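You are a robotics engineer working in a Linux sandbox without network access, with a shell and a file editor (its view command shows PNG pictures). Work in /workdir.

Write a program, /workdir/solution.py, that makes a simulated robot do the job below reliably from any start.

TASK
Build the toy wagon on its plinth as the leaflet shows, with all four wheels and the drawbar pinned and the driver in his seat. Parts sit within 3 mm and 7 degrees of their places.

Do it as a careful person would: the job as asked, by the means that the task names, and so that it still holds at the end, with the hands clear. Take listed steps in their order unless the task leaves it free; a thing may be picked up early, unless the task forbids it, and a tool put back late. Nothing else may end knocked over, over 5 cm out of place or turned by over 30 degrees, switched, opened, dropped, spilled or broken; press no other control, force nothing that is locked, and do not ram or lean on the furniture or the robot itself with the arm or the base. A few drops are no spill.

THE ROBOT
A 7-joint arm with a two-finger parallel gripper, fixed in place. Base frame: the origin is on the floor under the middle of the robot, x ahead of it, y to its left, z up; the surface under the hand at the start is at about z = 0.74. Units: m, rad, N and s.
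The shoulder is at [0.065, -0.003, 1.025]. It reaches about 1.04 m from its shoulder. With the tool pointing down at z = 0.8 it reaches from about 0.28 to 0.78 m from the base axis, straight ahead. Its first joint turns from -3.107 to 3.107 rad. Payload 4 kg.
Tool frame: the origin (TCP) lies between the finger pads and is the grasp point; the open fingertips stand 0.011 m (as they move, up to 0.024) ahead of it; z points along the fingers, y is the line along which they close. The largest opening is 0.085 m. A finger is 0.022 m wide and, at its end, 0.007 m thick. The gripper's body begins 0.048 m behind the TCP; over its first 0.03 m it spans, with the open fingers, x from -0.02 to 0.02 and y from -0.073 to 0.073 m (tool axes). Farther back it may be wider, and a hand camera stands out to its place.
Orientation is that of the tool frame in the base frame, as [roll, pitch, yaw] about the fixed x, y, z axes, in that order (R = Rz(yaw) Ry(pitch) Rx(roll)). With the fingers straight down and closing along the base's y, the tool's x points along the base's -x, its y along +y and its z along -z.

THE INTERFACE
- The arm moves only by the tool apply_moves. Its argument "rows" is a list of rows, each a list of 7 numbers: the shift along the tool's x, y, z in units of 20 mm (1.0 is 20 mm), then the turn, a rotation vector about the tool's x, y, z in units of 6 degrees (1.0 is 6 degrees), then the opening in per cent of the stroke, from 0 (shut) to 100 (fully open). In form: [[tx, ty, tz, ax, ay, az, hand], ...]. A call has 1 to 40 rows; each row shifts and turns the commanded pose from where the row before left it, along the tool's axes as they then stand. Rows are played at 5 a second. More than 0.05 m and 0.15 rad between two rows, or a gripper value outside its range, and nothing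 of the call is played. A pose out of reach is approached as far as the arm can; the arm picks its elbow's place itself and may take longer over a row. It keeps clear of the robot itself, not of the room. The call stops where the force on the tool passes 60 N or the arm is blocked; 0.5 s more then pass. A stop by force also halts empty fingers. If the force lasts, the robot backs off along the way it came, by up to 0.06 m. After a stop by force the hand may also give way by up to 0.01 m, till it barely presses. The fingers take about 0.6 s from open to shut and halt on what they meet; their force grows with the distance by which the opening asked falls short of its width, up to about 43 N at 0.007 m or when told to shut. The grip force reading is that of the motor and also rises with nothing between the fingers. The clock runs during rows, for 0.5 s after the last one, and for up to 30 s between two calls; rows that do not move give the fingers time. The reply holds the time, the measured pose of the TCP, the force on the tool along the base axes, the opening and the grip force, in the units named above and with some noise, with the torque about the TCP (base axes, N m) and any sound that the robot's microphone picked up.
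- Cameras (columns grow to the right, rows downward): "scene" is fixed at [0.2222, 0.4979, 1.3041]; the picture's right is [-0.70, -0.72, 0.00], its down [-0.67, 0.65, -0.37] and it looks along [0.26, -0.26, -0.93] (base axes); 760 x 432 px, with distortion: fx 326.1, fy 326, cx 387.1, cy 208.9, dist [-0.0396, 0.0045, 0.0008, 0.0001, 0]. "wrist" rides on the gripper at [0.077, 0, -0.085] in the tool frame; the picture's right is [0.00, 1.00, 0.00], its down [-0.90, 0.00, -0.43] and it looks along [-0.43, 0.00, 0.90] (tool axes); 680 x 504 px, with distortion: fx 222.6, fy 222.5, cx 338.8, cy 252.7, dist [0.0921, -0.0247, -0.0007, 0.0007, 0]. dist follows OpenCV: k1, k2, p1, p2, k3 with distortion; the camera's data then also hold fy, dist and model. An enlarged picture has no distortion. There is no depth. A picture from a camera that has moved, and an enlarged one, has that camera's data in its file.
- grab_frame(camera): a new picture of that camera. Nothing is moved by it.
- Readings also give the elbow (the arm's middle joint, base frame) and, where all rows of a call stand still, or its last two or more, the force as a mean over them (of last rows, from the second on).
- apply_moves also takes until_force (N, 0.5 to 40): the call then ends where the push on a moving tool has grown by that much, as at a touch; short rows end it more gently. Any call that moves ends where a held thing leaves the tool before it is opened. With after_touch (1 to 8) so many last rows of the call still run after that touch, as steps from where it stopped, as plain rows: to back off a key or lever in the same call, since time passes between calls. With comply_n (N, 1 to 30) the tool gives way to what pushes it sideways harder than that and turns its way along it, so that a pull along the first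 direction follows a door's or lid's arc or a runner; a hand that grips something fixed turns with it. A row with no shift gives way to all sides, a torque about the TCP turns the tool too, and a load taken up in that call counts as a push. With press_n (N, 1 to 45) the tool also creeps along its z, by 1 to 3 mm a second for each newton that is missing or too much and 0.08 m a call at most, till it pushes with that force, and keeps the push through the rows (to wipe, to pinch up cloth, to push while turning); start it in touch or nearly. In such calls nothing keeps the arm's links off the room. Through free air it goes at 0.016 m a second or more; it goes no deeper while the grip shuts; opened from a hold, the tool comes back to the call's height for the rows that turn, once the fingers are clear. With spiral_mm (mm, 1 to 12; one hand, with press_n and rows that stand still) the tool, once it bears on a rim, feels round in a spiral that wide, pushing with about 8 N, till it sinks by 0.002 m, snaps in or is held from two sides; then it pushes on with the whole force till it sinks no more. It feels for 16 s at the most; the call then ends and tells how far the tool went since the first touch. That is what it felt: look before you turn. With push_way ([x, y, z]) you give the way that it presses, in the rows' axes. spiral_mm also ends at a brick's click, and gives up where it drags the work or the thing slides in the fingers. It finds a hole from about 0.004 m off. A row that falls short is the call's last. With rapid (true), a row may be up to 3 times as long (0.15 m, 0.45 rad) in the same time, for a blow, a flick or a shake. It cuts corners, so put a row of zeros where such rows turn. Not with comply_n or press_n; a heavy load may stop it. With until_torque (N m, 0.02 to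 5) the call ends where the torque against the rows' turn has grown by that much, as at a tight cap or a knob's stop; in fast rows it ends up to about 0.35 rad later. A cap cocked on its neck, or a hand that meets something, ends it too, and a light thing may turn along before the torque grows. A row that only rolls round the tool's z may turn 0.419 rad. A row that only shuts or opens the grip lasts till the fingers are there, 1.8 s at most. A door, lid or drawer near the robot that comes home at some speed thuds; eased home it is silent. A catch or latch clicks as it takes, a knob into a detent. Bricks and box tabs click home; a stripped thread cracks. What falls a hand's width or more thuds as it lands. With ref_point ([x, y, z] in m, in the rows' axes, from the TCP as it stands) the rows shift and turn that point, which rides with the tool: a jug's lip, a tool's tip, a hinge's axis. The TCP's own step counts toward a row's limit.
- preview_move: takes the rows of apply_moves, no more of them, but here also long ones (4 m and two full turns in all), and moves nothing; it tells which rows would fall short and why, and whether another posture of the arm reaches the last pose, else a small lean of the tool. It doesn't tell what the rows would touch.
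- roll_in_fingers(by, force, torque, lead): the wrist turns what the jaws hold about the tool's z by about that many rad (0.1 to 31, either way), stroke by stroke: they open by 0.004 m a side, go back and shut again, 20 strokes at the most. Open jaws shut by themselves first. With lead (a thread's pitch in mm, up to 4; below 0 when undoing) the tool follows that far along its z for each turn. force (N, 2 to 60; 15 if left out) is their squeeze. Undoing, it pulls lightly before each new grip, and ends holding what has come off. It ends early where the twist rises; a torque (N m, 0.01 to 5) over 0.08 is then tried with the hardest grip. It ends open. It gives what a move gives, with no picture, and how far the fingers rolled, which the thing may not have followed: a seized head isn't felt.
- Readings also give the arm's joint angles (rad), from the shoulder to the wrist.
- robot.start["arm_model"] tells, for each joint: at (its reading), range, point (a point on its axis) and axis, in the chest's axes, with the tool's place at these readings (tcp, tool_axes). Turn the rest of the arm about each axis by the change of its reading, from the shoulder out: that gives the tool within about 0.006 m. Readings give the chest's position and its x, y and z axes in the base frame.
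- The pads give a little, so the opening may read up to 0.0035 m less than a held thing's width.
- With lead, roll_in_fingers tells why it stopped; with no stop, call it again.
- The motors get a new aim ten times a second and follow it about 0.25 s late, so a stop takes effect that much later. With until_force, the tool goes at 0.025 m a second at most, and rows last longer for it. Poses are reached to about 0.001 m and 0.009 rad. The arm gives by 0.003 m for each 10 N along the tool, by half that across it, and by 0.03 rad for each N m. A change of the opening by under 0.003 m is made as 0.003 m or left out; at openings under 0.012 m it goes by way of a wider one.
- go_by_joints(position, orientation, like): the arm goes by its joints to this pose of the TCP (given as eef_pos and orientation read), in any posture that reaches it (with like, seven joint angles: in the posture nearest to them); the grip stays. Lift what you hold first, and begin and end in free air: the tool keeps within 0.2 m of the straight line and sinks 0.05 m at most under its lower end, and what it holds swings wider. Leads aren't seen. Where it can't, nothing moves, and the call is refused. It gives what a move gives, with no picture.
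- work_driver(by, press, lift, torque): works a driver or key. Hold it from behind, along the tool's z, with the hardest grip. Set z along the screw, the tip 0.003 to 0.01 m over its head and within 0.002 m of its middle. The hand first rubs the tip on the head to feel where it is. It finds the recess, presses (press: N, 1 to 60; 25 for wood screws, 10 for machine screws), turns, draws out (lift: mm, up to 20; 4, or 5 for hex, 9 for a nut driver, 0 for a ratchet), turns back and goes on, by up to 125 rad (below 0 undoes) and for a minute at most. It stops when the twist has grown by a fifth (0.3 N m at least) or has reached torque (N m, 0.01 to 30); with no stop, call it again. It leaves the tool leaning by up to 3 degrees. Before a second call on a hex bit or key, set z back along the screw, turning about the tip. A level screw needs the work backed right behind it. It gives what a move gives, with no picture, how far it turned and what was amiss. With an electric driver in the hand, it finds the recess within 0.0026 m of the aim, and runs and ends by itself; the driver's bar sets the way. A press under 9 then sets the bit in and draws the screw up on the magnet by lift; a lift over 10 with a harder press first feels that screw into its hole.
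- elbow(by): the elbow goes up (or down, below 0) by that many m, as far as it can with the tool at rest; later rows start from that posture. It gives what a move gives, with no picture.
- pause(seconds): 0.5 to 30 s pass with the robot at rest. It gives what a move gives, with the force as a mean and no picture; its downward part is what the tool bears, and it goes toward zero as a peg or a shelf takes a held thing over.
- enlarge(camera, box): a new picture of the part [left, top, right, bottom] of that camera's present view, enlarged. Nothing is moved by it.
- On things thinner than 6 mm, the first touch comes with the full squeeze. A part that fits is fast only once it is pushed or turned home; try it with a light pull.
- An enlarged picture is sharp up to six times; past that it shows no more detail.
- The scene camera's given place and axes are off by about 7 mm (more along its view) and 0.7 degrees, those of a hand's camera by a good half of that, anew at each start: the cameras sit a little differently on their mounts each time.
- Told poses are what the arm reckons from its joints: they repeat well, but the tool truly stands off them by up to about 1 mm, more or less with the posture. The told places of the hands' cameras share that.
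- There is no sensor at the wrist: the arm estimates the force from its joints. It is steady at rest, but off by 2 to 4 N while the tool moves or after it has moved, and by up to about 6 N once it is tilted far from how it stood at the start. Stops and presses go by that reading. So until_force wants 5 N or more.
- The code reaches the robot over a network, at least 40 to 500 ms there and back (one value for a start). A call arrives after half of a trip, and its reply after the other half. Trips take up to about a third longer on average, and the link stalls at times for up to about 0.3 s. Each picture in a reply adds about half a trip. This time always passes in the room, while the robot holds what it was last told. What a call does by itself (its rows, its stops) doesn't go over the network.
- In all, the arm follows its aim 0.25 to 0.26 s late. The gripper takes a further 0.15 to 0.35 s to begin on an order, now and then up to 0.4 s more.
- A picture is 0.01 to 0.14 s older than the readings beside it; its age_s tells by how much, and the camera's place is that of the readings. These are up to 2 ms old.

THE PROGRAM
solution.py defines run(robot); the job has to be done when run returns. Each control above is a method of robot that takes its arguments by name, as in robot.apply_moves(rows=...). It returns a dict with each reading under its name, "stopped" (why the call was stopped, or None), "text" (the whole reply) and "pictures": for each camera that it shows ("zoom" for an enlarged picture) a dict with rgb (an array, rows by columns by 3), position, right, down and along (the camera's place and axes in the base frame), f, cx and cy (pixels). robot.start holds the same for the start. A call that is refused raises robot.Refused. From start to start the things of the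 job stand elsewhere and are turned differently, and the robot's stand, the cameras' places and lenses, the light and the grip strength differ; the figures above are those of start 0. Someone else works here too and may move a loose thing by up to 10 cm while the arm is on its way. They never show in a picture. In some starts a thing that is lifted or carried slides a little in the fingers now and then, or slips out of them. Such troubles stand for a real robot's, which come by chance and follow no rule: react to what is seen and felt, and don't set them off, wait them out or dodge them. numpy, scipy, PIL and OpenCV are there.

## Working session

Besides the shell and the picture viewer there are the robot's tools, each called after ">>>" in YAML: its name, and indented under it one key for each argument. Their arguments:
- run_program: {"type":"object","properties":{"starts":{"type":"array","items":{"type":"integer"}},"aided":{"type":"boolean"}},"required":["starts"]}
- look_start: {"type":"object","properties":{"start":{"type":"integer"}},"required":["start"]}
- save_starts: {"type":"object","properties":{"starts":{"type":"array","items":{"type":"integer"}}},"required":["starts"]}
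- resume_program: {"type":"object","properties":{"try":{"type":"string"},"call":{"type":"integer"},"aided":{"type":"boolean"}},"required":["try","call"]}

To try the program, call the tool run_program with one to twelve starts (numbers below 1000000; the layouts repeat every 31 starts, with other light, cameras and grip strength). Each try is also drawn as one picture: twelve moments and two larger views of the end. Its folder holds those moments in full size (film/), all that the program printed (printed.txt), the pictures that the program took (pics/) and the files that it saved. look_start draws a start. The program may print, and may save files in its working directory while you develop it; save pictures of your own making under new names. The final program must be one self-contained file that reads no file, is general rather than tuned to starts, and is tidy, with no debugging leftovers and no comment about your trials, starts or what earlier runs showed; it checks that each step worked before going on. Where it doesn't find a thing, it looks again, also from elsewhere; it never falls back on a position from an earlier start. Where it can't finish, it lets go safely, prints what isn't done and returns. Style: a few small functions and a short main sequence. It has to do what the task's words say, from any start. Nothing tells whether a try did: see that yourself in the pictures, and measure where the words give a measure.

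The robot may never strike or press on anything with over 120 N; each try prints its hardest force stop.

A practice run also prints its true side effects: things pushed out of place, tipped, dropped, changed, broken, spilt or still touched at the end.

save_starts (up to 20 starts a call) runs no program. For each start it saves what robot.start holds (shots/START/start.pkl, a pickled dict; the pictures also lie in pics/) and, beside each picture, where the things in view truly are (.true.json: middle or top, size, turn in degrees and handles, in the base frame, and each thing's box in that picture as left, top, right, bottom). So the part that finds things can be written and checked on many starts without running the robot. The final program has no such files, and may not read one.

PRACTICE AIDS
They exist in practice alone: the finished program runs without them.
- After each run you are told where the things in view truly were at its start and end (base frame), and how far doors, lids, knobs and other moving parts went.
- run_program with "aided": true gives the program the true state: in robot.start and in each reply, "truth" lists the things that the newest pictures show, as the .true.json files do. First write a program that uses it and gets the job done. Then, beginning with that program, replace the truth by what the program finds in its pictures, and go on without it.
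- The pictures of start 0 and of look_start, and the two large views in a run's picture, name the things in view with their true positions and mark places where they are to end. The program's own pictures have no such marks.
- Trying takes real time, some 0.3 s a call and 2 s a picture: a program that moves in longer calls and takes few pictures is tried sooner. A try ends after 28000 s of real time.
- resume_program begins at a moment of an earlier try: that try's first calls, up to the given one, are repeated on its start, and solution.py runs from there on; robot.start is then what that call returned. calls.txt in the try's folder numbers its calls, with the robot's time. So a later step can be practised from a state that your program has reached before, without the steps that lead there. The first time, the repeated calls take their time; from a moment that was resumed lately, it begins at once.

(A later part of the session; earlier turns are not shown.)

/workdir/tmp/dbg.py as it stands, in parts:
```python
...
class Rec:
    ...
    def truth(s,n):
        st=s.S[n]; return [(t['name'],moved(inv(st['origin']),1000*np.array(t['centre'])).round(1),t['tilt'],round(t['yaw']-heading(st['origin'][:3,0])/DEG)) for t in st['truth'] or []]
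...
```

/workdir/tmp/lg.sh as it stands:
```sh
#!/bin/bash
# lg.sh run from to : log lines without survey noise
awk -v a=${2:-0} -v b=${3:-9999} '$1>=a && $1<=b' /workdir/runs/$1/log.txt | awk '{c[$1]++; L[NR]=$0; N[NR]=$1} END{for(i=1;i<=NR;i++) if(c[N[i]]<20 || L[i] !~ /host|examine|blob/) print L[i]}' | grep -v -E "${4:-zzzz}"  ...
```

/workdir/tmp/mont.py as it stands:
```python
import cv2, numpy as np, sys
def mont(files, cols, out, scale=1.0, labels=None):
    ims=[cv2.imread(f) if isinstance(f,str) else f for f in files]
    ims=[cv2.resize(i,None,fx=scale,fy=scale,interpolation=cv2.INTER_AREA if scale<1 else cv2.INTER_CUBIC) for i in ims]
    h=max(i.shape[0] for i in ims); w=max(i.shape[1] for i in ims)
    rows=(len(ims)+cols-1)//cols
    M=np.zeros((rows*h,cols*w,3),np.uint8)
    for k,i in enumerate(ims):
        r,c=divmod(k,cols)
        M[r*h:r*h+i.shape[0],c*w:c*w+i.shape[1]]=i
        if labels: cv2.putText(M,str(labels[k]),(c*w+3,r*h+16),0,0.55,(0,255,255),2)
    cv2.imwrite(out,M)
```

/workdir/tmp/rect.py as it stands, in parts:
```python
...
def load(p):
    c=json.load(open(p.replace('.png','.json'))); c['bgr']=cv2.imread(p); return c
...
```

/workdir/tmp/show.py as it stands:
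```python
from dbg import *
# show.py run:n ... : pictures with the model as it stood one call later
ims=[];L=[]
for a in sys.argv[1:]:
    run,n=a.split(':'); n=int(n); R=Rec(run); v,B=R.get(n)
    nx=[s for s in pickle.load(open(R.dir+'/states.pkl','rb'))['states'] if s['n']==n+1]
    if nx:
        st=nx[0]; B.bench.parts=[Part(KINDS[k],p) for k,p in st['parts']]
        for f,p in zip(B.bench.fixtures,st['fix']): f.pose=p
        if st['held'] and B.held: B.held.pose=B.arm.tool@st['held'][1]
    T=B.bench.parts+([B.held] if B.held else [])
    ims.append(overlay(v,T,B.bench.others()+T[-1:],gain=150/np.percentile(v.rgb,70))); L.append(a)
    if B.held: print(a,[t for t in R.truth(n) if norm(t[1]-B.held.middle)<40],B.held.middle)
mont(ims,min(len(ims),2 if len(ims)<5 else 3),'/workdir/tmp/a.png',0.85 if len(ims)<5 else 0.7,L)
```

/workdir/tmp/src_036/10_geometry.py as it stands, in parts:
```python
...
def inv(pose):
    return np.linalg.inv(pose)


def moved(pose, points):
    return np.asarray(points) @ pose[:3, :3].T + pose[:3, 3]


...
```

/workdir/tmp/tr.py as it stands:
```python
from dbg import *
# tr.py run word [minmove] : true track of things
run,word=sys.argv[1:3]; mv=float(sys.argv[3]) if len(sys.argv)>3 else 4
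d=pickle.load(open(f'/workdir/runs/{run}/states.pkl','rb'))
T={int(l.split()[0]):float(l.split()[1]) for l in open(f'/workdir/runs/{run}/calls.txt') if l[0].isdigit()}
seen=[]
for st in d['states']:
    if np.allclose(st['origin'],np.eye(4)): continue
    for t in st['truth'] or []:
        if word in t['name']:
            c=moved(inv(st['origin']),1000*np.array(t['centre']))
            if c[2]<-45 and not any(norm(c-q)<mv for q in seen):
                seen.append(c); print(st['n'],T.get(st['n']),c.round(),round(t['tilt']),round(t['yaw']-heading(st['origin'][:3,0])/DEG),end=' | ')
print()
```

```bash
cd /workdir && cat src/30_vision.py src/20_shapes.py
```

```text
# ---------------------------------------------------------------- seeing

# For each colour, the ranges of its warmth, log(r / b), and its redness, log(r b / g g), once the jig is made neutral.
HUES = np.array([(-0.2, 0.2, -0.2, 0.2), (0.22, 0.95, -0.35, 0.15), (0.24, 1.0, -0.03, 0.27), (0.5, 9, 0.4, 9),
                 (-9, -0.36, -0.5, 0.5), (0.8, 9, -9, -0.4)])


def likeness(rgb, colour):
    """From 0 to 1, how much the pixels look like the colour."""
    logs, hues = np.log(rgb + 5), HUES[colour]
    warmth, redness = logs @ np.float32([1, 0, -1]), logs @ np.float32([1, -2, 1])
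    inside = np.minimum(np.minimum(warmth - hues[..., 0], hues[..., 1] - warmth),
                        np.minimum(redness - hues[..., 2], hues[..., 3] - redness))
    return np.clip(0.5 + inside / 0.14, 0, 1)


class View:
    """A picture without distortion, with the poses of the camera and the fingers as it was taken."""

    def __init__(self, picture, camera, fingers, white):
        self.rgb = (picture["rgb"] / white).astype(np.float32)
        self.f, self.centre = picture["f"], np.array([picture["cx"], picture["cy"]])
        self.size = np.array(self.rgb.shape[1::-1])
        self.camera, self.fingers = camera, fingers
        self.blurs = {}

    @property
    def eye(self):
        return self.camera[:3, 3]

    def pixels(self, points):
        local = moved(inv(self.camera), points)
        return self.centre + self.f * local[..., :2] / np.maximum(local[..., 2:], 1)

    def ray(self, pixel):
        return unit(self.camera[:3, :3] @ np.r_[(pixel - self.centre) / self.f, 1])

    def at_height(self, pixel, height):
        ray = self.ray(pixel)
        return self.eye + ray * (height - self.eye[2]) / min(ray[2], -0.01)

    def grain(self, point):
        """How long a pixel is at the point."""
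        return max((point - self.eye) @ self.camera[:3, 2], 1) / self.f

    def blurred(self, blur):
        if blur not in self.blurs:
            self.blurs[blur] = cv2.GaussianBlur(self.rgb, (0, 0), blur)
        return self.blurs[blur]

    def colours(self, pixels, blur=0.7):
        return cv2.remap(self.blurred(blur), pixels.astype(np.float32), None, cv2.INTER_LINEAR,
                         borderMode=cv2.BORDER_REPLICATE)

    def shows(self, points, things=()):
        """Which of the points are in the picture, with neither the fingers nor the things before them."""
        pixels = self.pixels(points)
        seen = np.all((pixels > 3) & (pixels < self.size - 4), axis=1)
        for thing in (self.fingers, *things):
            outline = self.pixels(thing.corners)
            near = seen & np.all((pixels > outline.min(axis=0) - 15) & (pixels < outline.max(axis=0) + 15), axis=1)
            if near.any():
                ahead = points[near] + 2.5 * unit(self.eye - points[near])
                seen[near] = ~thing.hides(ahead, self.eye, 0.6)
        return seen

    def draw(self, mask, thing, colours=None, origin=0, scale=1.0):
        """Paints a thing into a mask: 1 where it shows one of the colours (any, if none is given), else 0."""
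        pieces = [(moved(inv(self.camera) @ thing.pose, corners), own) for corners, own in thing.shape.hulls]
        for local, own in sorted(pieces, key=lambda piece: -norm(piece[0].mean(axis=0))):
            ahead, behind = local[local[:, 2] > 5][:, None], local[local[:, 2] <= 5]
            cuts = ahead + (behind - ahead) * (ahead[..., 2:] - 5) / (ahead[..., 2:] - behind[:, 2:])
            local = np.hstack([ahead, cuts]).reshape(-1, 3)
            if len(local):
                pixels = (self.centre + self.f * local[:, :2] / local[:, 2:] - origin) * scale
                outline = cv2.convexHull(np.round(pixels * 8).astype(np.int32))
                cv2.fillConvexPoly(mask, outline, int(colours is None or own in colours), shift=3)
        return mask


def visible_edges(thing, view, others):
    """The edge samples that the view should show: points, outward normals across the line of sight, colours, sorts."""
    edges = thing.shape.edges
    sight = unit(moved(inv(thing.pose), view.eye) - edges[:, :3])
    one, other = dot(sight, edges[:, 6:9]), dot(sight, edges[:, 9:12])
    sorts = np.where((one * other < 0) & (edges[:, 13] != RIM), OUTLINE, edges[:, 13])
    keep = np.choose(sorts.astype(int), [one * other < 0, np.minimum(one, other) > 0.15, one > 0.2])
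    away = np.where(((one > other) | (sorts == RIM))[:, None], edges[:, 9:12], edges[:, 6:9])[keep]
    edges, sorts, out = edges[keep], sorts[keep], unit(np.cross(edges[keep, 3:6], sight[keep]))
    out = (out * np.sign(dot(out, away))[:, None]) @ thing.pose[:3, :3].T
    points = moved(thing.pose, edges[:, :3])
    off = moved(thing.pose, edges[:, :3] + 0.3 * unit(edges[:, 6:9] + edges[:, 9:12]))
    keep = view.shows(points, others) & ~thing.hides(off + 0.2 * out * (sorts == OUTLINE)[:, None], view.eye, 0)
    return points[keep], out[keep], edges[keep, 12].astype(int), sorts[keep]


def match_edges(thing, view, others, reach):
    """Looks for each visible edge sample within reach. Gives points, normals, how far along its normal each edge
    was found, whether it was found, and how long a pixel is there."""
    points, out, colours, sorts = visible_edges(thing, view, others)
    if not len(points):
        return points, out, np.zeros(0), np.zeros(0, bool), np.ones(0)
    pixels = view.pixels(points)
    across = unit((out @ view.camera[:3, :3])[:, :2])
    grain = 0.1 / dot(view.pixels(points + 0.1 * out) - pixels, across)
    stride = max(1, int(round(reach / np.median(grain) / 12)))
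    span = int(np.clip(reach / np.median(grain) / stride, 3, 18))
    steps = np.arange(-span - 3, span + 4) * stride
    track = pixels[:, None] + steps[:, None] * across[:, None]
    beside = (across @ [[0, 1], [-1, 0]])[:, None] * 1.5
    rgb = sum(view.colours(track + k * beside, 0.7 * min(stride, 3)) for k in (-1, 0, 1)) / 3
    like = likeness(rgb, colours[:, None])
    slope = norm(rgb[:, 2:] - rgb[:, :-2])
    strength = slope / (norm(rgb[:, 1:-1]) + 40)
    before, here, after = slope[:, 1:-3], slope[:, 2:-2], slope[:, 3:-1]
    merit = np.sqrt(strength[:, 2:-2]) * ((here >= before) & (here > after) & (strength[:, 2:-2] > 0.025))
    merit *= norm(rgb[:, 6:] - rgb[:, :-6]) > 0.05 * (norm(rgb[:, 3:-3]) + 40)
    merit *= like[:, :-6] * (1 - 0.6 * like[:, 6:] * (sorts == OUTLINE)[:, None])
    merit *= (sorts != RIM)[:, None] | (norm(rgb[:, 5:-1]) < norm(rgb[:, 1:-5]))
    merit *= np.exp(-0.7 * np.linspace(-1, 1, 2 * span + 1) ** 2)
    best = np.arange(len(points)), merit.argmax(axis=1)
    fine = (after[best] - before[best]) / np.maximum(4 * here[best] - 2 * before[best] - 2 * after[best], 1e-6)
    return points, out, (steps[3:-3][best[1]] + stride * np.clip(fine, -1, 1)) * grain, merit[best] > 0.03, grain


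def levers(pivot, points, normals):
    """How far the points go along their normals for a shift and turn of the pivot's frame."""
    normals = normals @ pivot[:3, :3]
    return np.hstack([normals, np.cross(moved(inv(pivot), points), normals)])


def robust_step(rows, gaps, noise, state, spread, reach):
    """The change of state that closes most of the gaps, where the state is expected within spread of 0."""
    step, share = np.zeros(len(state)), min(1.0, 60 / max(len(gaps), 1))
    for scale in (reach, reach / 2, reach / 4, reach / 6):
        scale = np.maximum(scale, 1.5 * noise)
        weights = share / np.maximum(noise, scale / 3) ** 2 / (1 + ((gaps - rows @ step) / scale) ** 2) ** 2
        step = np.linalg.solve(rows.T * weights @ rows + np.diag(spread ** -2.0),
                               rows.T @ (weights * gaps) - state / spread ** 2)
    return step


def reaches(first):
    return [first] + [first * 0.6 ** k for k in range(12) if first * 0.6 ** k > 0.6] + [0.6, 0.5]


def edge_count(thing, views, others):
    return sum(len(visible_edges(thing, view, others)[0]) for view in views)


def fit(thing, views, spread, others=(), reach=4.0, pivot=None, least=0):
    """Fits a thing's edges to the views, which may disagree a little. spread tells by how much the thing may be off,
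    in mm and degrees along the pivot's axes. Gives the pose and the share of the edge samples, counted as so many
    at least, that lie where they should."""
    pivot = frame(thing.middle) if pivot is None else pivot
    spread = np.r_[spread[:3], np.radians(spread[3:]), [0.6 if len(views) > 1 else 0.001] * 3 * len(views)]
    state, pose = 0 * spread, thing.pose
    if not views:
        return pose, 0.0
    for reach in reaches(reach):
        matches = [match_edges(Thing(thing.shape, shifted(pose, slack)), view, others, reach)
                   for view, slack in zip(views, state[6:].reshape(-1, 3))]
        points, out, gaps, found, grain = (np.concatenate(column) for column in zip(*matches))
        if found.sum() < 12:
            return thing.pose, 0.0
        rows = np.hstack([levers(pivot @ frame(state[:3]), points, out), block_diag(*(match[1] for match in matches))])
        step = robust_step(rows[found], gaps[found], 0.06 + 0.4 * grain[found], state, spread, reach)
        state += step
        pose = pivot @ frame(state[:3], state[3:6]) @ inv(pivot) @ thing.pose
    return pose, np.sum(found & (np.abs(gaps - rows @ step) < 0.3 + 0.8 * grain)) / max(len(found), least)


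def fit_mount(chassis, views):
    """Fits the chassis and the error of the camera's mounting together, to views with the hand turned differently."""
    spread = np.array([20, 20, 0.1, 0.004, 0.004, 0.2, 6, 6, 6, 0.015, 0.015, 0.015])
    state, start, cameras = np.zeros(12), chassis.pose, [view.camera for view in views]
    for reach in [9.0, *reaches(9.0)]:
        columns = []
        for view in views:
            points, out, gaps, found, grain = match_edges(chassis, view, (), reach)
            rows = np.hstack([levers(chassis.pose, points, out), -levers(view.camera, points, out)])
            columns.append((rows, gaps, found, grain))
        rows, gaps, found, grain = (np.concatenate(column) for column in zip(*columns))
        state += robust_step(rows[found], gaps[found], 0.4 * grain[found], state, spread, reach)
        chassis.pose, error = start @ frame(state[:3], state[3:6]), frame(state[6:9], state[9:])
        for view, camera in zip(views, cameras):
            view.camera = camera @ error
    return error, np.mean(found & (np.abs(gaps) < 0.3 + 0.8 * grain))


def plan_view(view, picture, pose, size):
    """A view's picture laid out on the xy plane of a pose, from its origin on, at one pixel a millimetre."""
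    y, x = np.indices((size, size))
    pixels = view.pixels(moved(pose, np.dstack([x, y, 0 * x])))
    return cv2.remap(picture, pixels.astype(np.float32), None, cv2.INTER_LINEAR)


def spot_deck(view, height):
    """The pose of the deck from the pattern of its holes, or None; height is about where its top is."""
    corner = np.round(view.eye[:2]) - 700
    plan = plan_view(view, view.blurred(0.7), frame((*corner, height)), 1400)
    filled = cv2.morphologyEx(plan, cv2.MORPH_CLOSE, np.ones((17, 17), np.uint8))
    dark = (plan[..., 0] < 0.68 * filled[..., 0]) & (filled[..., 0] > 1.25 * filled[..., 2])
    _, _, stats, centres = cv2.connectedComponentsWithStats(dark.astype(np.uint8))
    centres = centres[(stats[:, 4] > 8) & (stats[:, 2:4].max(axis=1) < 20)] + corner
    if len(centres) < 6:
        return None
    spots, holes, tree = centres @ (1, 1j), DECK_HOLES @ (1, 1j), cKDTree(centres)
    best, pose = 0, None
    for a, b in ((1, 4), (2, 3), (3, 6)):
        turns = (spots[None] - spots[:, None]) / (holes[b] - holes[a])
        for i, j in np.argwhere(np.abs(np.abs(turns) - 1) < 0.15):
            expected = spots[i] + turns[i, j] * (holes - holes[a])
            misses, nearest = tree.query(np.column_stack([expected.real, expected.imag]))
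            merit = np.sum(np.maximum(3 - misses, 0))
            if np.sum(misses < 2.5) >= 6 and merit > best:
                turn, at = np.polyfit(holes[misses < 2.5], spots[nearest[misses < 2.5]], 1)
                middle = view.eye + ((at.real, at.imag, height) - view.eye) / abs(turn)
                best, pose = merit, frame(middle, Z * np.angle(turn))
    return pose
# ---------------------------------------------------------------- shapes

GREY, WOOD, BROWN, RED, BLUE, YELLOW = range(6)
OUTLINE, CREASE, RIM = range(3)
CORNERS = np.array(list(product((-1, 1), repeat=3)))


class Shape:
    """A rigid body: solids that hide and hinder, balls that fill it, hulls to draw it and edge samples to fit it."""

    def __init__(self, step=1.5):
        self.step = step
        self.solids, self.hulls = [], []
        self.balls, self.corners = np.zeros((0, 4)), np.zeros((0, 3))
        self.edges = np.zeros((0, 14))  # point, tangent, the normals of both faces, colour, sort of edge

    def add_edges(self, points, tangents, one, other, colour, sort):
        columns = np.broadcast_arrays(points, tangents, one, other)
        self.edges = np.vstack([self.edges, np.hstack([*columns, np.tile([colour, sort], (len(points), 1))])])

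    def add_solid(self, pose, half, is_round, corners, colour):
        self.solids.append((pose, half, is_round))
        self.hulls.append((corners, colour))
        self.corners = np.vstack([self.corners, corners])
        radius = half.min()
        room = (half - radius) * ((0.7, 0.7, 1) if is_round else 1)
        grid = [np.linspace(-r, r, min(int(np.ceil(1.3 * r / radius)) + 1, 16)) for r in room]
        inner = [[*moved(pose, centre), radius] for centre in product(*grid)]
        outer = [[*corner, 0] for corner in corners[::2 if is_round else 1]]
        self.balls = np.vstack([self.balls, inner, outer])

    def box(self, xs, ys, zs, colour=GREY, at=np.eye(4)):
        low, high = np.sort([xs, ys, zs]).T
        half, pose = (high - low) / 2, at @ frame((high + low) / 2)
        self.add_solid(pose, half, False, moved(pose, CORNERS * half), colour)
        for k, i, j in product(range(3), (-1, 1), (-1, 1)):
            along, one, other = np.roll(pose[:3, :3].T, -k, axis=0) * [[1], [i], [j]]
            a, b, c = np.roll(half, -k)
            points = pose[:3, 3] + one * b + other * c + np.outer(middles(2 * a, self.step) * a, along)
            self.add_edges(points, along, one, other, colour, CREASE)
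        return self

    def turned(self, profile, colour=GREY, at=np.eye(4)):
        """A body of revolution about z; the profile lists (height, radius) from the bottom up."""
        profile = np.array([(profile[0][0], 0), *profile, (profile[-1][0], 0)], float)
        slopes, turn = unit(np.diff(profile, axis=0)), at[:3, :3].T
        for (height, radius), before, after in zip(profile[1:], slopes, slopes[1:]):
            if before[1] * after[0] > before[0] * after[1]:
                out = ring(max(12, int(2 * np.pi * radius / self.step)))
                faces = [(out * rise - Z * flare) @ turn for rise, flare in (before, after)]
                self.add_edges(moved(at, out * radius + Z * height), np.cross(Z, out) @ turn, *faces, colour, OUTLINE)
        for (z0, r0), (z1, r1), (rise, flare) in zip(profile, profile[1:], slopes):
            if z1 > z0:
                corners = moved(at, np.vstack([ring(16) * r0 + Z * z0, ring(16) * r1 + Z * z1]))
                half = np.array([min(r0, r1), min(r0, r1), (z1 - z0) / 2])
                self.add_solid(at @ frame(Z * (z0 + z1) / 2), half, True, corners, colour)
                faces, out = ring(60), unit(ring(60) + np.roll(ring(60), 1, axis=0))
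                faces = (faces * rise - Z * flare) @ turn
                for share in (middles(z1 - z0, self.step) + 1) / 2:
                    points = moved(at, out * (r0 + (r1 - r0) * share) + Z * (z0 + (z1 - z0) * share))
                    self.add_edges(points, (Z * rise + out * flare) @ turn, faces, np.roll(faces, 1, axis=0),
                                   colour, OUTLINE)
        return self

    def hole(self, centre, radius, colour=GREY, facing=Z):
        out = moved(frame(turn=turn_between(Z, facing)), ring(20))
        self.add_edges(centre + out * radius, np.cross(facing, out), facing, -out, colour, RIM)
        return self

    def joined(self):
        """Drops the edges at which one box goes on as another."""
        past = 0.2 * (self.edges[:, 6:9] - self.edges[:, 9:12])
        gaps = [Thing(self, frame()).distance(self.edges[:, :3] + step) for step in (past, -past)]
        self.edges = self.edges[(np.minimum(*gaps) > 0) | (self.edges[:, 13] != CREASE)]
        return self

    @property
    def middle(self):
        return (self.corners.min(axis=0) + self.corners.max(axis=0)) / 2


class Thing:
    """A shape at a pose."""

    def __init__(self, shape, pose):
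        self.shape, self.pose = shape, pose

    @property
    def middle(self):
        return moved(self.pose, self.shape.middle)

    @property
    def corners(self):
        return moved(self.pose, self.shape.corners)

    def distance(self, points):
        """How far the points are from the surface, below 0 inside."""
        nearest = np.full(len(points), np.inf)
        for pose, half, is_round in self.shape.solids:
            over = np.abs(moved(inv(self.pose @ pose), points))
            over = np.column_stack([norm(over[:, :2]), over[:, 2]]) - half[1:] if is_round else over - half
            nearest = np.minimum(nearest, norm(np.maximum(over, 0)) + np.minimum(over.max(axis=1), 0))
        return nearest

    def hides(self, points, eye, grown):
        """Which of the points the thing, grown by a margin, hides from the eye."""
        hidden = np.zeros(len(points), bool)
        for pose, half, is_round in self.shape.solids:
            back, half = inv(self.pose @ pose), half + grown
            start = moved(back, points)
            way = moved(back, eye) - start + 1e-9
            enter, leave = np.sort([(-half - start) / way, (half - start) / way], axis=0)
            if is_round:
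                a, b = dot(way[:, :2], way[:, :2]), dot(way[:, :2], start[:, :2])
                root = np.sqrt(np.maximum(b * b - a * (dot(start[:, :2], start[:, :2]) - half[0] ** 2), 0))
                enter[:, :2], leave[:, :2] = ((-b - root) / a)[:, None], ((-b + root) / a)[:, None]
            hidden |= np.maximum(enter.max(axis=1), 0) < np.minimum(leave.min(axis=1), 1)
        return hidden


def clearance(balls, poses, things, enough=12.0):
    """For each pose of a body of balls, its gap to the nearest of the things, up to enough."""
    poses = np.asarray(poses).reshape(-1, 4, 4)
    points = (balls[:, :3] @ poses[:, :3, :3].transpose(0, 2, 1) + poses[:, None, :3, 3]).reshape(-1, 3)
    radii = np.tile(balls[:, 3], len(poses))
    gaps, feet, low_enough = np.full(len(poses), float(enough)), points[:, 2] - radii, np.arange(len(points))
    for thing in sorted(things, key=lambda thing: -thing.corners[:, 2].max()):
        low, high = thing.corners.min(axis=0) - enough, thing.corners.max(axis=0) + enough
        near = low_enough = low_enough[feet[low_enough] < high[2]]
        for k in (1, 0):
            near = near[np.abs(points[near, k] - (low[k] + high[k]) / 2) - radii[near] < (high[k] - low[k]) / 2]
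        if len(near):
            np.minimum.at(gaps, near // len(balls), thing.distance(points[near]) - radii[near])
    return gaps


def lowest(balls, poses):
    """For each pose of a body of balls, the height of its lowest point."""
    return (poses[..., 2, :3] @ balls[:, :3].T - balls[:, 3]).min(axis=-1) + poses[..., 2, 3]


# ---------------------------------------------------------------- the hand

STROKE = 85.0
PAD_HALF_WIDTH = 11.0
PLAY, LEAST_PLAY = 9.0, 5.0  # by how much the fingers stand wider than a part as they come and go


def fingertip(opening):
    """How far the fingertips stand ahead of the tool's origin; they swing on links."""
    return np.sqrt(57.15 ** 2 - (opening / 2 - 5.7) ** 2) - 32.9


@lru_cache(None)
def finger_shape(opening):
    shape, tip, pad = Shape(step=100), fingertip(opening), opening / 2
    for side in (frame(), frame(turn=Z * np.pi)):
        shape.box((-PAD_HALF_WIDTH, PAD_HALF_WIDTH), (pad, pad + 7), (tip - 38, tip), at=side)
        shape.box((-8, 8), (pad + 3, pad + 14), (tip - 40, tip - 7), at=side)
        shape.box((-15, 15), (pad + 2, pad + 32), (tip - 58, tip - 37), at=side)
        for width, start, end in ((20, (13, -84), (pad + 8, tip - 38)), (15, (57, -82), (pad + 27, tip - 48))):
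            start, end = np.r_[0, start], np.r_[0, end]
            link = side @ frame(start, turn_between(Z, unit(end - start)))
            shape.box((-width, width), (-7, 10), (-6, norm(end - start)), at=link)
    return shape.box((-21, 21), (-42, 42), (-90, -48))


@lru_cache(None)
def hand_balls(opening):
    """The fingers with the gripper's body, the wrist and the cameras on both sides."""
    body = Shape(step=100).turned([(-150, 44), (-76, 44)]).turned([(-360, 52), (-150, 52)])
    body.box((-95, -40), (-50, 50), (-205, -140))
    body.box((-25, 25), (-25, 25), (-30, 4), at=frame((77, 0, -85), Y * -25.5 * DEG))
    return np.vstack([finger_shape(opening).balls, body.balls + (0, 0, 0, 5)])
```

```bash
cd /workdir/tmp && export OMP_NUM_THREADS=1; ./lg.sh 036_start5 636 662 'host|track|loose|stopped|wood' | grep -v -E 'examine (wheel|linch|draw)' | head -30; awk '$1>=636 && $1<=662' ../runs/036_start5/log.txt | grep -E 'blob|examine stake' | head -20; python3 - <<'E'
from dbg import *
R=Rec('036_start5'); print([k for k in R.S if 636<k<660 or 788<k<845])
E
```

```text
 638 shut 14.8 of 15 [0.3 0.1 -0.7] [1. 0.3 0.7]
 640 Setback: the stake has slipped out of the fingers
 656 STEP 10 stake
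 656 route 12 [([-40, 300, -60], 7, [82, 28, -12])]
 658 examine stake [-40. 299. -59.] [-0.3 0.3 0.3] 0.93
 662 shut 14.8 of 15 [0.1 0.4 -0.1] [-1.1 2.1 1.2]
 648    examine stake [-39. 299. -60.] [-0.1  0.8  0.2] 0.8
 648    examine stake [-39. 344. -60.] [-0.   0.8  0.1] 0.8
 648    examine stake [  6. 299. -60.] [0. 0. 0.] 0.0
 648    examine stake [  6. 344. -60.] [-0.1  1.   0.4] 0.85
 648    blob stake [-273.1  435.7  -63.2] [ 1.   -0.01  0.09] 0.02
 648    blob stake [-260.   538.2  -67.6] [1.   0.03 0.  ] 0.12
 648    blob stake [-271.3  386.5  -67.6] [ 1.   -0.02  0.  ] 0.04
 648    blob stake [-273.   435.6  -63.5] [0.95 0.03 0.3 ] 0.04
 656    examine stake [ 82.  28. -12.] [11.   0.5 21.3] 0.21
 656    blob linchpin [ 36.2 -44.3 -39. ] [ 0.1  -0.07  0.99] 0.4
 656    blob stake [ 16.  -40.5   6.8] [ 1.   -0.02  0.09] 0.03
 658    examine stake [-40. 299. -59.] [-0.3  0.3  0.3] 0.93
[642, 644, 646, 648, 650, 652, 654, 656, 658, 790, 793, 795, 797, 799, 801, 804, 806, 808, 810, 814, 817, 819, 821, 823, 825, 827, 829, 831, 833, 835, 837, 839, 841, 843]
```

```bash
cd /workdir/tmp && export OMP_NUM_THREADS=1; python3 show.py 036_start5:642 036_start5:644 036_start5:793 036_start5:795
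```

```text
(no output)
```

View /workdir/tmp/a.png

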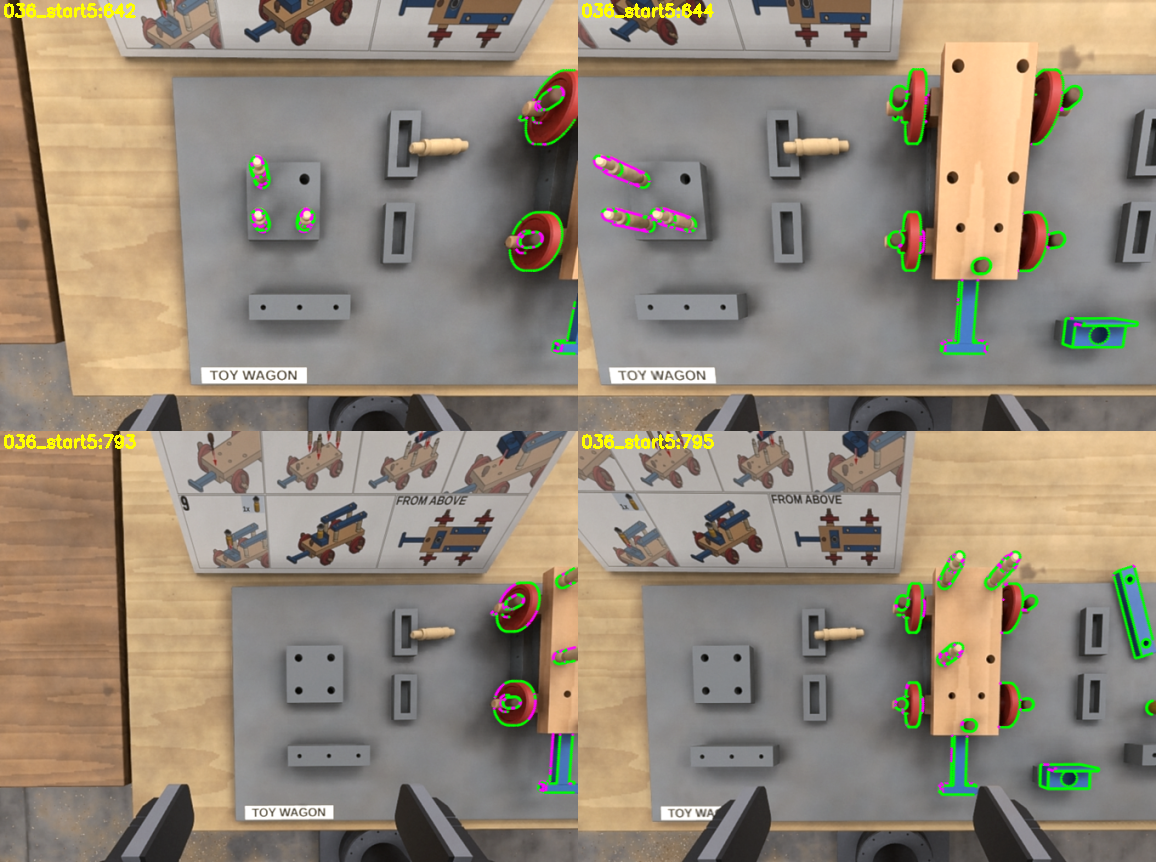

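```bash
cd /workdir/tmp && export OMP_NUM_THREADS=1; python3 tr.py 036_start10 stake; python3 tr.py 036_start26 seat; python3 tr.py 036_start28 stake; python3 tr.py 036_start29 seat; python3 - <<'E'
from dbg import *
for r,a,b in (('10',588,720),('26',805,890),('28',520,660),('29',168,220),('18',56,100)):
    R=Rec('036_start'+r); print(r,[k for k in R.S if a<k<b])
R=Rec('036_start26'); 
for n in R.S:
    if 805<n<890:
        T=[t for t in R.truth(n) if 'seat' in t[0]]
        if T: print(n,T); break
R=Rec('036_start18'); print([t for t in R.truth([k for k in R.S if k>62][0]) if 'draw' in t[0]])
E
```

```text
590 1291.0 [121. 138. -67.] 90 -180 | 

447 980.3 [-108.  307.  -56.] 90 -191 | 468 1033.2 [ -9. 233. -55.] 90 -173 | 491 1090.0 [-21. 231. -55.] 90 23 | 491 1090.0 [119. 235. -67.] 90 0 | 523 1173.8 [ 16. 142. -55.] 90 13 | 587 1319.5 [-101.  305.  -56.] 90 -191 | 599 1341.4 [-96. 307. -51.] 77 -190 | 600 1342.6 [-91. 305. -52.] 81 -198 | 601 1344.2 [-90. 304. -56.] 90 -184 | 646 1459.5 [-170.   89.  -56.] 90 -150 | 
171 403.2 [-121. -109.  -48.] 90 -143 | 194 472.4 [-118.  -91.  -48.] 90 -144 | 
10 [592, 594, 596, 598, 600, 602, 604, 606, 608, 610, 612, 620, 627, 629, 637, 646, 648, 656, 663, 666, 668, 670, 672, 674, 676, 678, 680, 682, 686, 689, 691, 693, 695, 697, 699, 701, 703, 705, 708, 710, 712, 714, 716, 718]
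26 [811, 814, 816, 819, 822, 824, 826, 829, 832, 834, 836, 838, 840, 842, 845, 848, 851, 853, 855, 858, 861, 863, 865, 867, 869, 871, 873, 875, 877, 879, 881, 883, 885, 887, 889]
28 [525, 527, 529, 531, 533, 535, 537, 539, 541, 543, 545, 547, 549, 551, 553, 555, 557, 559, 561, 569, 578, 581, 583, 591, 593, 595, 603, 605, 607, 609, 612, 614, 616, 618, 620, 622, 624, 626, 629, 631, 633, 635, 637, 651, 653, 655]
29 [173, 175, 177, 180, 183, 185, 188, 190, 198, 200, 202, 204, 206, 208, 210, 213, 215, 217, 219]
18 [61, 63, 65, 67, 69, 71, 73, 75, 77, 79, 82, 84, 86]
[('drawbar', array([-37.3,  69.6, -30.9]), 147, -81)]
```

```bash
cd /workdir/tmp && export OMP_NUM_THREADS=1; python3 show.py 036_start10:594 036_start10:668 036_start26:814 036_start26:816 036_start29:200 036_start18:63 036_start18:69 036_start18:71 036_start28:595; ./lg.sh 036_start26 798 830 'host|examine|track|loose|stopped|wood' | head -20;  ./lg.sh 036_start29 168 202 'host|examine|track|loose|stopped|wood' | head -20
```

```text
 799 blob seat [-124.6 -353.7 -42.1] [0. -0. 1.] 0.95
 799 STEP 16 seat
 799 route 14 [([-125, -354, -53], 6, [-53, 0, 0])]
 805 shut 55.9 of 56 [0.2 0.8 -0.6] [1. 0.2 1.5]
 807 DROP seat
 808 Setback: the seat has slipped out of the fingers
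 824 blob seat [-152.2 -143. -31.8] [0.03 0. 1. ] 0.16
 824 blob seat [-153. -143.8 -41.9] [-0.01 -0. 1. ] 0.12
 168 shut 56 of 56 [0.3 0.1 -0.2] [0.4 1.1 2.8]
 170 DROP seat
 171 Setback: the seat has slipped out of the fingers
 185 STEP 3 wheel
 190 blob seat [-121.3 -109. -48.1] [1. 0. 0.] 0.93
 190 STEP 3 wheel
 190 Shove seat [-121. -109. -48.] [6. 24. 0.] [-0. 0. -1.]
 200 blob seat [-117.5 -89.7 -48.1] [1. -0. -0.] 0.91
 200 STEP 3 wheel
 200 Setback: no way is found to take the seat
```

View /workdir/tmp/a.png

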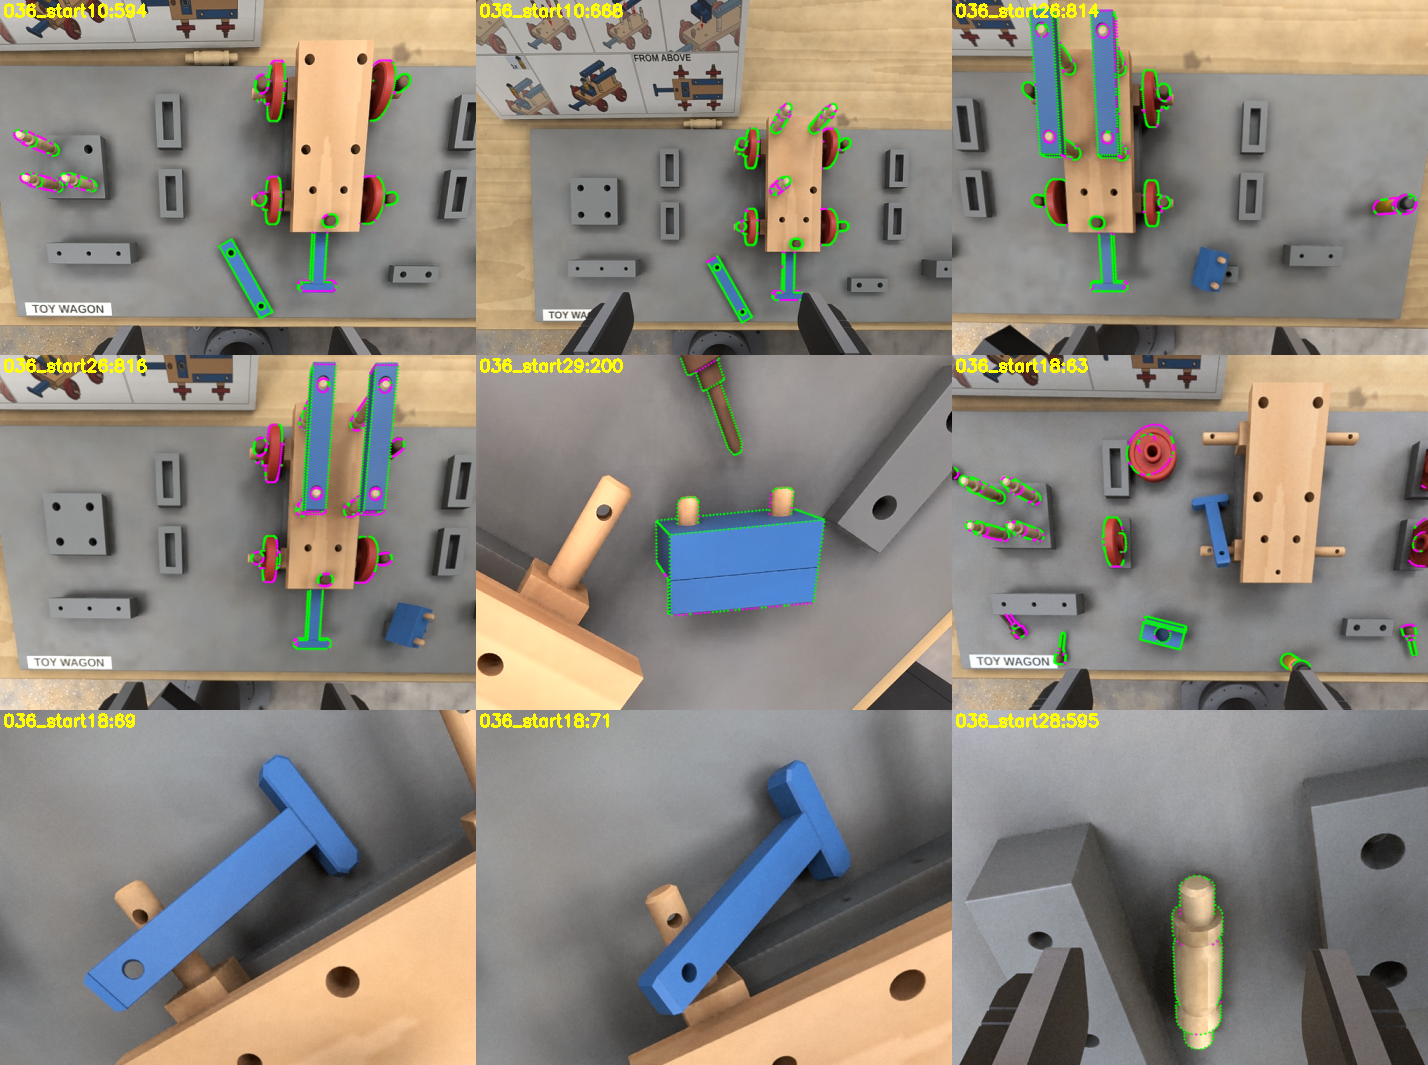

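```bash
cd /workdir/tmp && export OMP_NUM_THREADS=1
for r in "16 700 742" "26 690 736"; do set -- $r; echo == $1; awk -v a=$2 -v b=$3 '$1>=a && $1<=b' ../runs/036_start$1/log.txt | grep -E 'stake|pushed|in hand|shut|route|stopped' | sed -E 's/ +/ /g' | cut -c1-140; done; cat tn.py
```

```text
== 16
 703 examine stake [ -8. -28. -12.] [0.6 0.3 0.2] 0.82
 707 examine stake [ 82. 28. -12.] [-0.3 0.3 0.4] 0.91
 707 examine stake [ 82. -28. -12.] [-0.5 0.1 0.3] 0.84
 707 examine stake [ -8. 28. -12.] [-0. 0.3 0.2] 0.76
 707 examine stake [ -8. -28. -12.] [-0.2 0.4 0.7] 0.84
 707 route 12.6 [([-35.0, -284.0, -58.0], 7, [37.0, 28.0, 49.0])]
 712 route 12.6 [([-36.0, -280.0, -58.0], 7, [37.0, 28.0, 49.0])]
 718 shut 20.0 of 20.0 [-0.8 -0.2 -0.3] [0.5 0. 0.7]
 722 in hand [-0. -0.1 -0.1] [-0.3 0. -0.4] 0.93 1
 725 pushed [1.9 0.8 0.4] of 12.0 [-1.3 -1.1 1.6]
 727 pushed [-2.5 0.3 0.1] of 12.0 [-0.5 -1.4 -0.5]
 736 examine stake [ 82. 28. -12.] [-0.1 0.1 0.2] 0.93
 736 examine stake [ 83. -28. -12.] [-0.4 0.3 0.3] 0.83
 736 examine stake [ -8. 28. -12.] [0.1 0.9 1.4] 0.77
 736 examine stake [ -7. -28. -12.] [ 7.6 1. 21.5] 0.22
 740 examine stake [ -8. -28. -12.] [-4.4 3.3 4.4] 0.15
 740 blob stake [ 190.1 -557.4 -67.7] [ 1. -0.02 0. ] 0.32
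 740 blob stake [-10.6 -79.6 -55.7] [ 1. -0.02 0. ] 0.74
 740 blob stake [ 29.2 -52.5 7.8] [ 1. -0.03 -0.09] 0.09
 740 Setback: the stake has left its place
== 26
 691 stopped: row 6: the force on the tool changed by as much a
 691 pushed [10.8 0.6 0.2] of 12.0 [ 0.6 -1.7 2.3]
 693 pushed [0.5 0.4 0.1] of 12.0 [ 0.2 -0.4 2.9]
 697 examine stake [ -8. -28. -12.] [0.4 0.1 0.4] 0.91
 701 examine stake [ 82. 28. -12.] [-0. 0.5 0.8] 0.89
 701 examine stake [ 82. -28. -12.] [-0.2 0.2 0.4] 0.94
 701 examine stake [ -8. 28. -12.] [-0. 0.3 0.3] 0.85
 701 examine stake [ -8. -28. -12.] [0.1 0.1 0.3] 0.86
 701 route 12.8 [([62.0, -310.0, -58.0], 7, [37.0, 28.0, 49.0])]
 706 route 12.8 [([61.0, -310.0, -58.0], 7, [37.0, 28.0, 49.0])]
 712 shut 19.9 of 20.0 [ 0.1 1. -1.2] [-0.8 1.9 3.4]
 716 in hand [ 0.1 -0.2 -0.1] [ 0.2 -0. -0.4] 0.96 1
 719 pushed [1.8 1.8 0.6] of 12.0 [-0.4 2.2 5.8]
 721 pushed [-0.1 0.7 0.2] of 12.0 [-1.4 1.7 9.8]
 729 examine stake [ 82. 28. -12.] [-0. 0.2 0. ] 0.87
 729 examine stake [ 82. -28. -12.] [-0.3 0.2 0.2] 0.89
 729 examine stake [ -8. 28. -12.] [-0.1 0.1 0.4] 0.81
 729 examine stake [ -8. -28. -12.] [ 9.8 1.3 22.5] 0.34
 733 examine stake [ -8. -28. -12.] [ 6.5 1.1 19.6] 0.37
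 733 blob stake [-256.7 37.5 -55.6] [ 1. -0.04 -0. ] 0.06
 733 blob stake [-276.6 232.6 -67.6] [ 1. -0.01 0. ] 0.38
 733 blob stake [ 26.3 -33.2 7.5] [1. 0.01 0. ] 0.11
 733 Setback: the stake has left its place
from dbg import *
# tn.py run word x y n0 n1 : truth of the thing nearest to x,y per call
run,word=sys.argv[1:3]; x,y,a,b=map(float,sys.argv[3:7]); last=np.array([x,y,-55])
for st in pickle.load(open(f'/workdir/runs/{run}/states.pkl','rb'))['states']:
    if a<=st['n']<=b:
        T=[(moved(inv(st['origin']),1000*np.array(t['centre'])),t) for t in st['truth'] or [] if word in t['name']]
        if T:
            last,t=min(T,key=lambda t:norm(t[0]-last)); print(st['n'],st['call'][:3],last.round(1),t['tilt'],'o%.0f'%st['opening'],end=' | ')
print()
```

```bash
cd /workdir/tmp && export OMP_NUM_THREADS=1; cat > a2.py <<'E'
from dbg import *
run,a,b=sys.argv[1],int(sys.argv[2]),int(sys.argv[3])
C={int(l.split()[0]):l.strip() for l in open(f'/workdir/runs/{run}/calls.txt') if l[0].isdigit()}
for st in pickle.load(open(f'/workdir/runs/{run}/states.pkl','rb'))['states']:
    if a<=st['n']<=b:
        T=[(t['name'].split()[-1],moved(inv(st['origin']),1000*np.array(t['centre'])),t) for t in st['truth'] or []]
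        s=[f"{c.round(1)} t{t['tilt']} y{t['yaw']}" for n,c,t in T if n=='stake' and c[1]<0 and c[0]<60]
        r=[f"{c.round(0)}" for n,c,t in T if n=='rail' and c[2]>-50]
        print(C[st['n']][:44],'|',*s,'| rail',*r)
E
python3 a2.py 036_start16 700 737;  python3 a2.py 036_start26 694 730
```

```text
700 1645.1 s apply_moves | [ -7.9 -28.2  22.4] t0 y-10.0 | rail
701 1646.7 s apply_moves | [ -7.9 -28.2  22.4] t0 y-10.0 | rail
702 1648.0 s apply_moves | [ -7.9 -28.2  22.4] t0 y-10.0 | rail
703 1648.2 s enlarge | [ -7.9 -28.2  22.4] t0 y-10.0 | rail
704 1652.0 s apply_moves | [ -7.9 -28.2  22.4] t0 y-10.0 | rail
705 1652.2 s enlarge | [ -7.9 -28.2  22.4] t0 y-10.0 | rail
706 1659.7 s apply_moves | [ -7.9 -28.2  22.4] t0 y-10.0 | rail
707 1660.0 s enlarge | [ -7.9 -28.2  22.4] t0 y-10.0 | rail
708 1669.9 s apply_moves | [ -7.9 -28.2  22.4] t0 y-10.0 | rail
709 1670.1 s enlarge | [ -7.9 -28.2  22.4] t0 y-10.0 | rail
710 1672.3 s elbow | [ -7.9 -28.2  22.4] t0 y-10.0 | rail
711 1674.7 s apply_moves | [ -7.9 -28.2  22.4] t0 y-10.0 | rail
712 1674.9 s enlarge | [ -7.9 -28.2  22.4] t0 y-10.0 | rail
713 1679.1 s apply_moves | [ -7.9 -28.2  22.4] t0 y-10.0 | rail
714 1679.3 s enlarge | [ -7.9 -28.2  22.4] t0 y-10.0 | rail
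715 1680.8 s apply_moves | [ -7.9 -28.2  22.4] t0 y-10.0 | rail
716 1683.5 s apply_moves | [ -7.9 -28.2  22.4] t0 y-10.0 | rail
717 1685.4 s apply_moves | [ -7.9 -28.2  22.4] t0 y-10.0 | rail
718 1686.8 s apply_moves | [ -7.9 -28.2  22.4] t0 y-10.0 | rail
719 1688.1 s apply_moves | [ -7.9 -28.2  22.4] t0 y-10.0 | rail [ -36. -281.  -46.]
720 1691.9 s apply_moves | [ -7.9 -28.2  22.4] t0 y-10.0 | rail [37. 28. 88.]
721 1693.6 s apply_moves | [ -7.9 -28.2  22.4] t0 y-10.0 | rail [39. 28. 69.]
722 1693.9 s enlarge | [ -7.9 -28.2  22.4] t0 y-10.0 | rail [39. 28. 69.]
723 1695.4 s apply_moves | [ -7.9 -28.2  22.4] t0 y-10.0 | rail [38. 27. 65.]
724 1696.5 s apply_moves | [ -7.9 -28.2  22.4] t0 y-10.0 | rail [38. 29. 64.]
725 1699.4 s apply_moves | [-11.  -80.5 -54.6] t90 y47.0 | rail [38. 27. 56.]
726 1703.4 s apply_moves | [-11.  -80.5 -54.6] t90 y47.0 | rail [39. 27. 52.]
727 1704.5 s apply_moves | [-11.  -80.5 -54.6] t90 y47.0 | rail [39. 28. 52.]
728 1705.7 s apply_moves | [-11.  -80.5 -54.6] t90 y47.0 | rail [39. 27. 50.]
729 1707.2 s apply_moves | [-11.  -80.5 -54.6] t90 y47.0 | rail [39. 27. 49.]
730 1708.6 s apply_moves | [-11.  -80.5 -54.6] t90 y47.0 | rail [39. 27. 49.]
731 1708.8 s enlarge | [-11.  -80.5 -54.6] t90 y47.0 | rail [39. 27. 49.]
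732 1714.3 s apply_moves | [-11.  -80.5 -54.6] t90 y47.0 | rail [39. 27. 49.]
733 1714.5 s enlarge | [-11.  -80.5 -54.6] t90 y47.0 | rail [39. 27. 49.]
734 1715.9 s elbow | [-11.  -80.5 -54.6] t90 y47.0 | rail [39. 27. 49.]
735 1723.2 s apply_moves | [-11.  -80.5 -54.6] t90 y47.0 | rail [39. 27. 49.]
736 1723.5 s enlarge | [-11.  -80.5 -54.6] t90 y47.0 | rail [39. 27. 49.]
737 1736.7 s apply_moves | [-11.  -80.5 -54.6] t90 y47.0 | rail [39. 27. 49.]
694 1505.9 s apply_moves | [ -8.3 -28.2  22. ] t180 y-78.0 | rail
695 1507.3 s apply_moves | [ -8.3 -28.2  22. ] t180 y-78.0 | rail
696 1508.5 s apply_moves | [ -8.3 -28.2  22. ] t180 y-78.0 | rail
697 1508.5 s enlarge | [ -8.3 -28.2  22. ] t180 y-78.0 | rail
698 1511.7 s apply_moves | [ -8.3 -28.2  22. ] t180 y-78.0 | rail
699 1511.8 s enlarge | [ -8.3 -28.2  22. ] t180 y-78.0 | rail
700 1519.0 s apply_moves | [ -8.3 -28.2  22. ] t180 y-78.0 | rail
701 1519.1 s enlarge | [ -8.3 -28.2  22. ] t180 y-78.0 | rail
702 1525.9 s elbow | [ -8.3 -28.2  22. ] t180 y-78.0 | rail
703 1530.0 s apply_moves | [ -8.3 -28.2  22. ] t180 y-78.0 | rail
704 1530.1 s enlarge | [ -8.3 -28.2  22. ] t180 y-78.0 | rail
705 1532.4 s apply_moves | [ -8.3 -28.2  22. ] t180 y-78.0 | rail
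706 1532.5 s enlarge | [ -8.3 -28.2  22. ] t180 y-78.0 | rail
707 1537.6 s apply_moves | [ -8.3 -28.2  22. ] t180 y-78.0 | rail
708 1537.6 s enlarge | [ -8.3 -28.2  22. ] t180 y-78.0 | rail
709 1539.0 s apply_moves | [ -8.3 -28.2  22. ] t180 y-78.0 | rail
710 1541.5 s apply_moves | [ -8.3 -28.2  22. ] t180 y-78.0 | rail
711 1543.1 s apply_moves | [ -8.3 -28.2  22. ] t180 y-78.0 | rail
712 1544.3 s apply_moves | [ -8.3 -28.2  22. ] t180 y-78.0 | rail
713 1545.5 s apply_moves | [ -8.3 -28.2  22. ] t180 y-78.0 | rail [  59. -311.  -46.]
714 1549.2 s apply_moves | [ -8.3 -28.2  22. ] t180 y-78.0 | rail [38. 28. 87.]
715 1550.8 s apply_moves | [ -8.3 -28.2  22. ] t180 y-78.0 | rail [37. 27. 67.]
716 1550.8 s enlarge | [ -8.3 -28.2  22. ] t180 y-78.0 | rail [37. 27. 67.]
717 1552.1 s apply_moves | [ -8.3 -28.2  22. ] t180 y-78.0 | rail [37. 27. 66.]
718 1553.0 s apply_moves | [ -8.3 -28.2  22. ] t180 y-78.0 | rail [37. 28. 63.]
719 1555.8 s apply_moves | [19.  -2.9  8. ] t90 y0.0 | rail [38. 27. 51.]
720 1559.6 s apply_moves | [19.  -2.9  8. ] t90 y0.0 | rail [37. 27. 50.]
721 1560.4 s apply_moves | [19.  -2.9  8. ] t90 y0.0 | rail [37. 27. 49.]
722 1562.0 s apply_moves | [19.  -2.9  8. ] t90 y0.0 | rail [37. 27. 49.]
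723 1563.4 s apply_moves | [19.  -2.9  8. ] t90 y0.0 | rail [37. 27. 49.]
724 1564.5 s apply_moves | [19.  -2.9  8. ] t90 y0.0 | rail [37. 27. 49.]
725 1564.6 s enlarge | [19.  -2.9  8. ] t90 y0.0 | rail [37. 27. 49.]
726 1569.9 s apply_moves | [19.  -2.9  8. ] t90 y0.0 | rail [37. 27. 49.]
727 1569.9 s enlarge | [19.  -2.9  8. ] t90 y0.0 | rail [37. 27. 49.]
728 1577.2 s apply_moves | [19.  -2.9  8. ] t90 y0.0 | rail [37. 27. 49.]
729 1577.3 s enlarge | [19.  -2.9  8. ] t90 y0.0 | rail [37. 27. 49.]
730 1588.8 s apply_moves | [19.  -2.9  8. ] t90 y0.0 | rail [37. 27. 49.]
```

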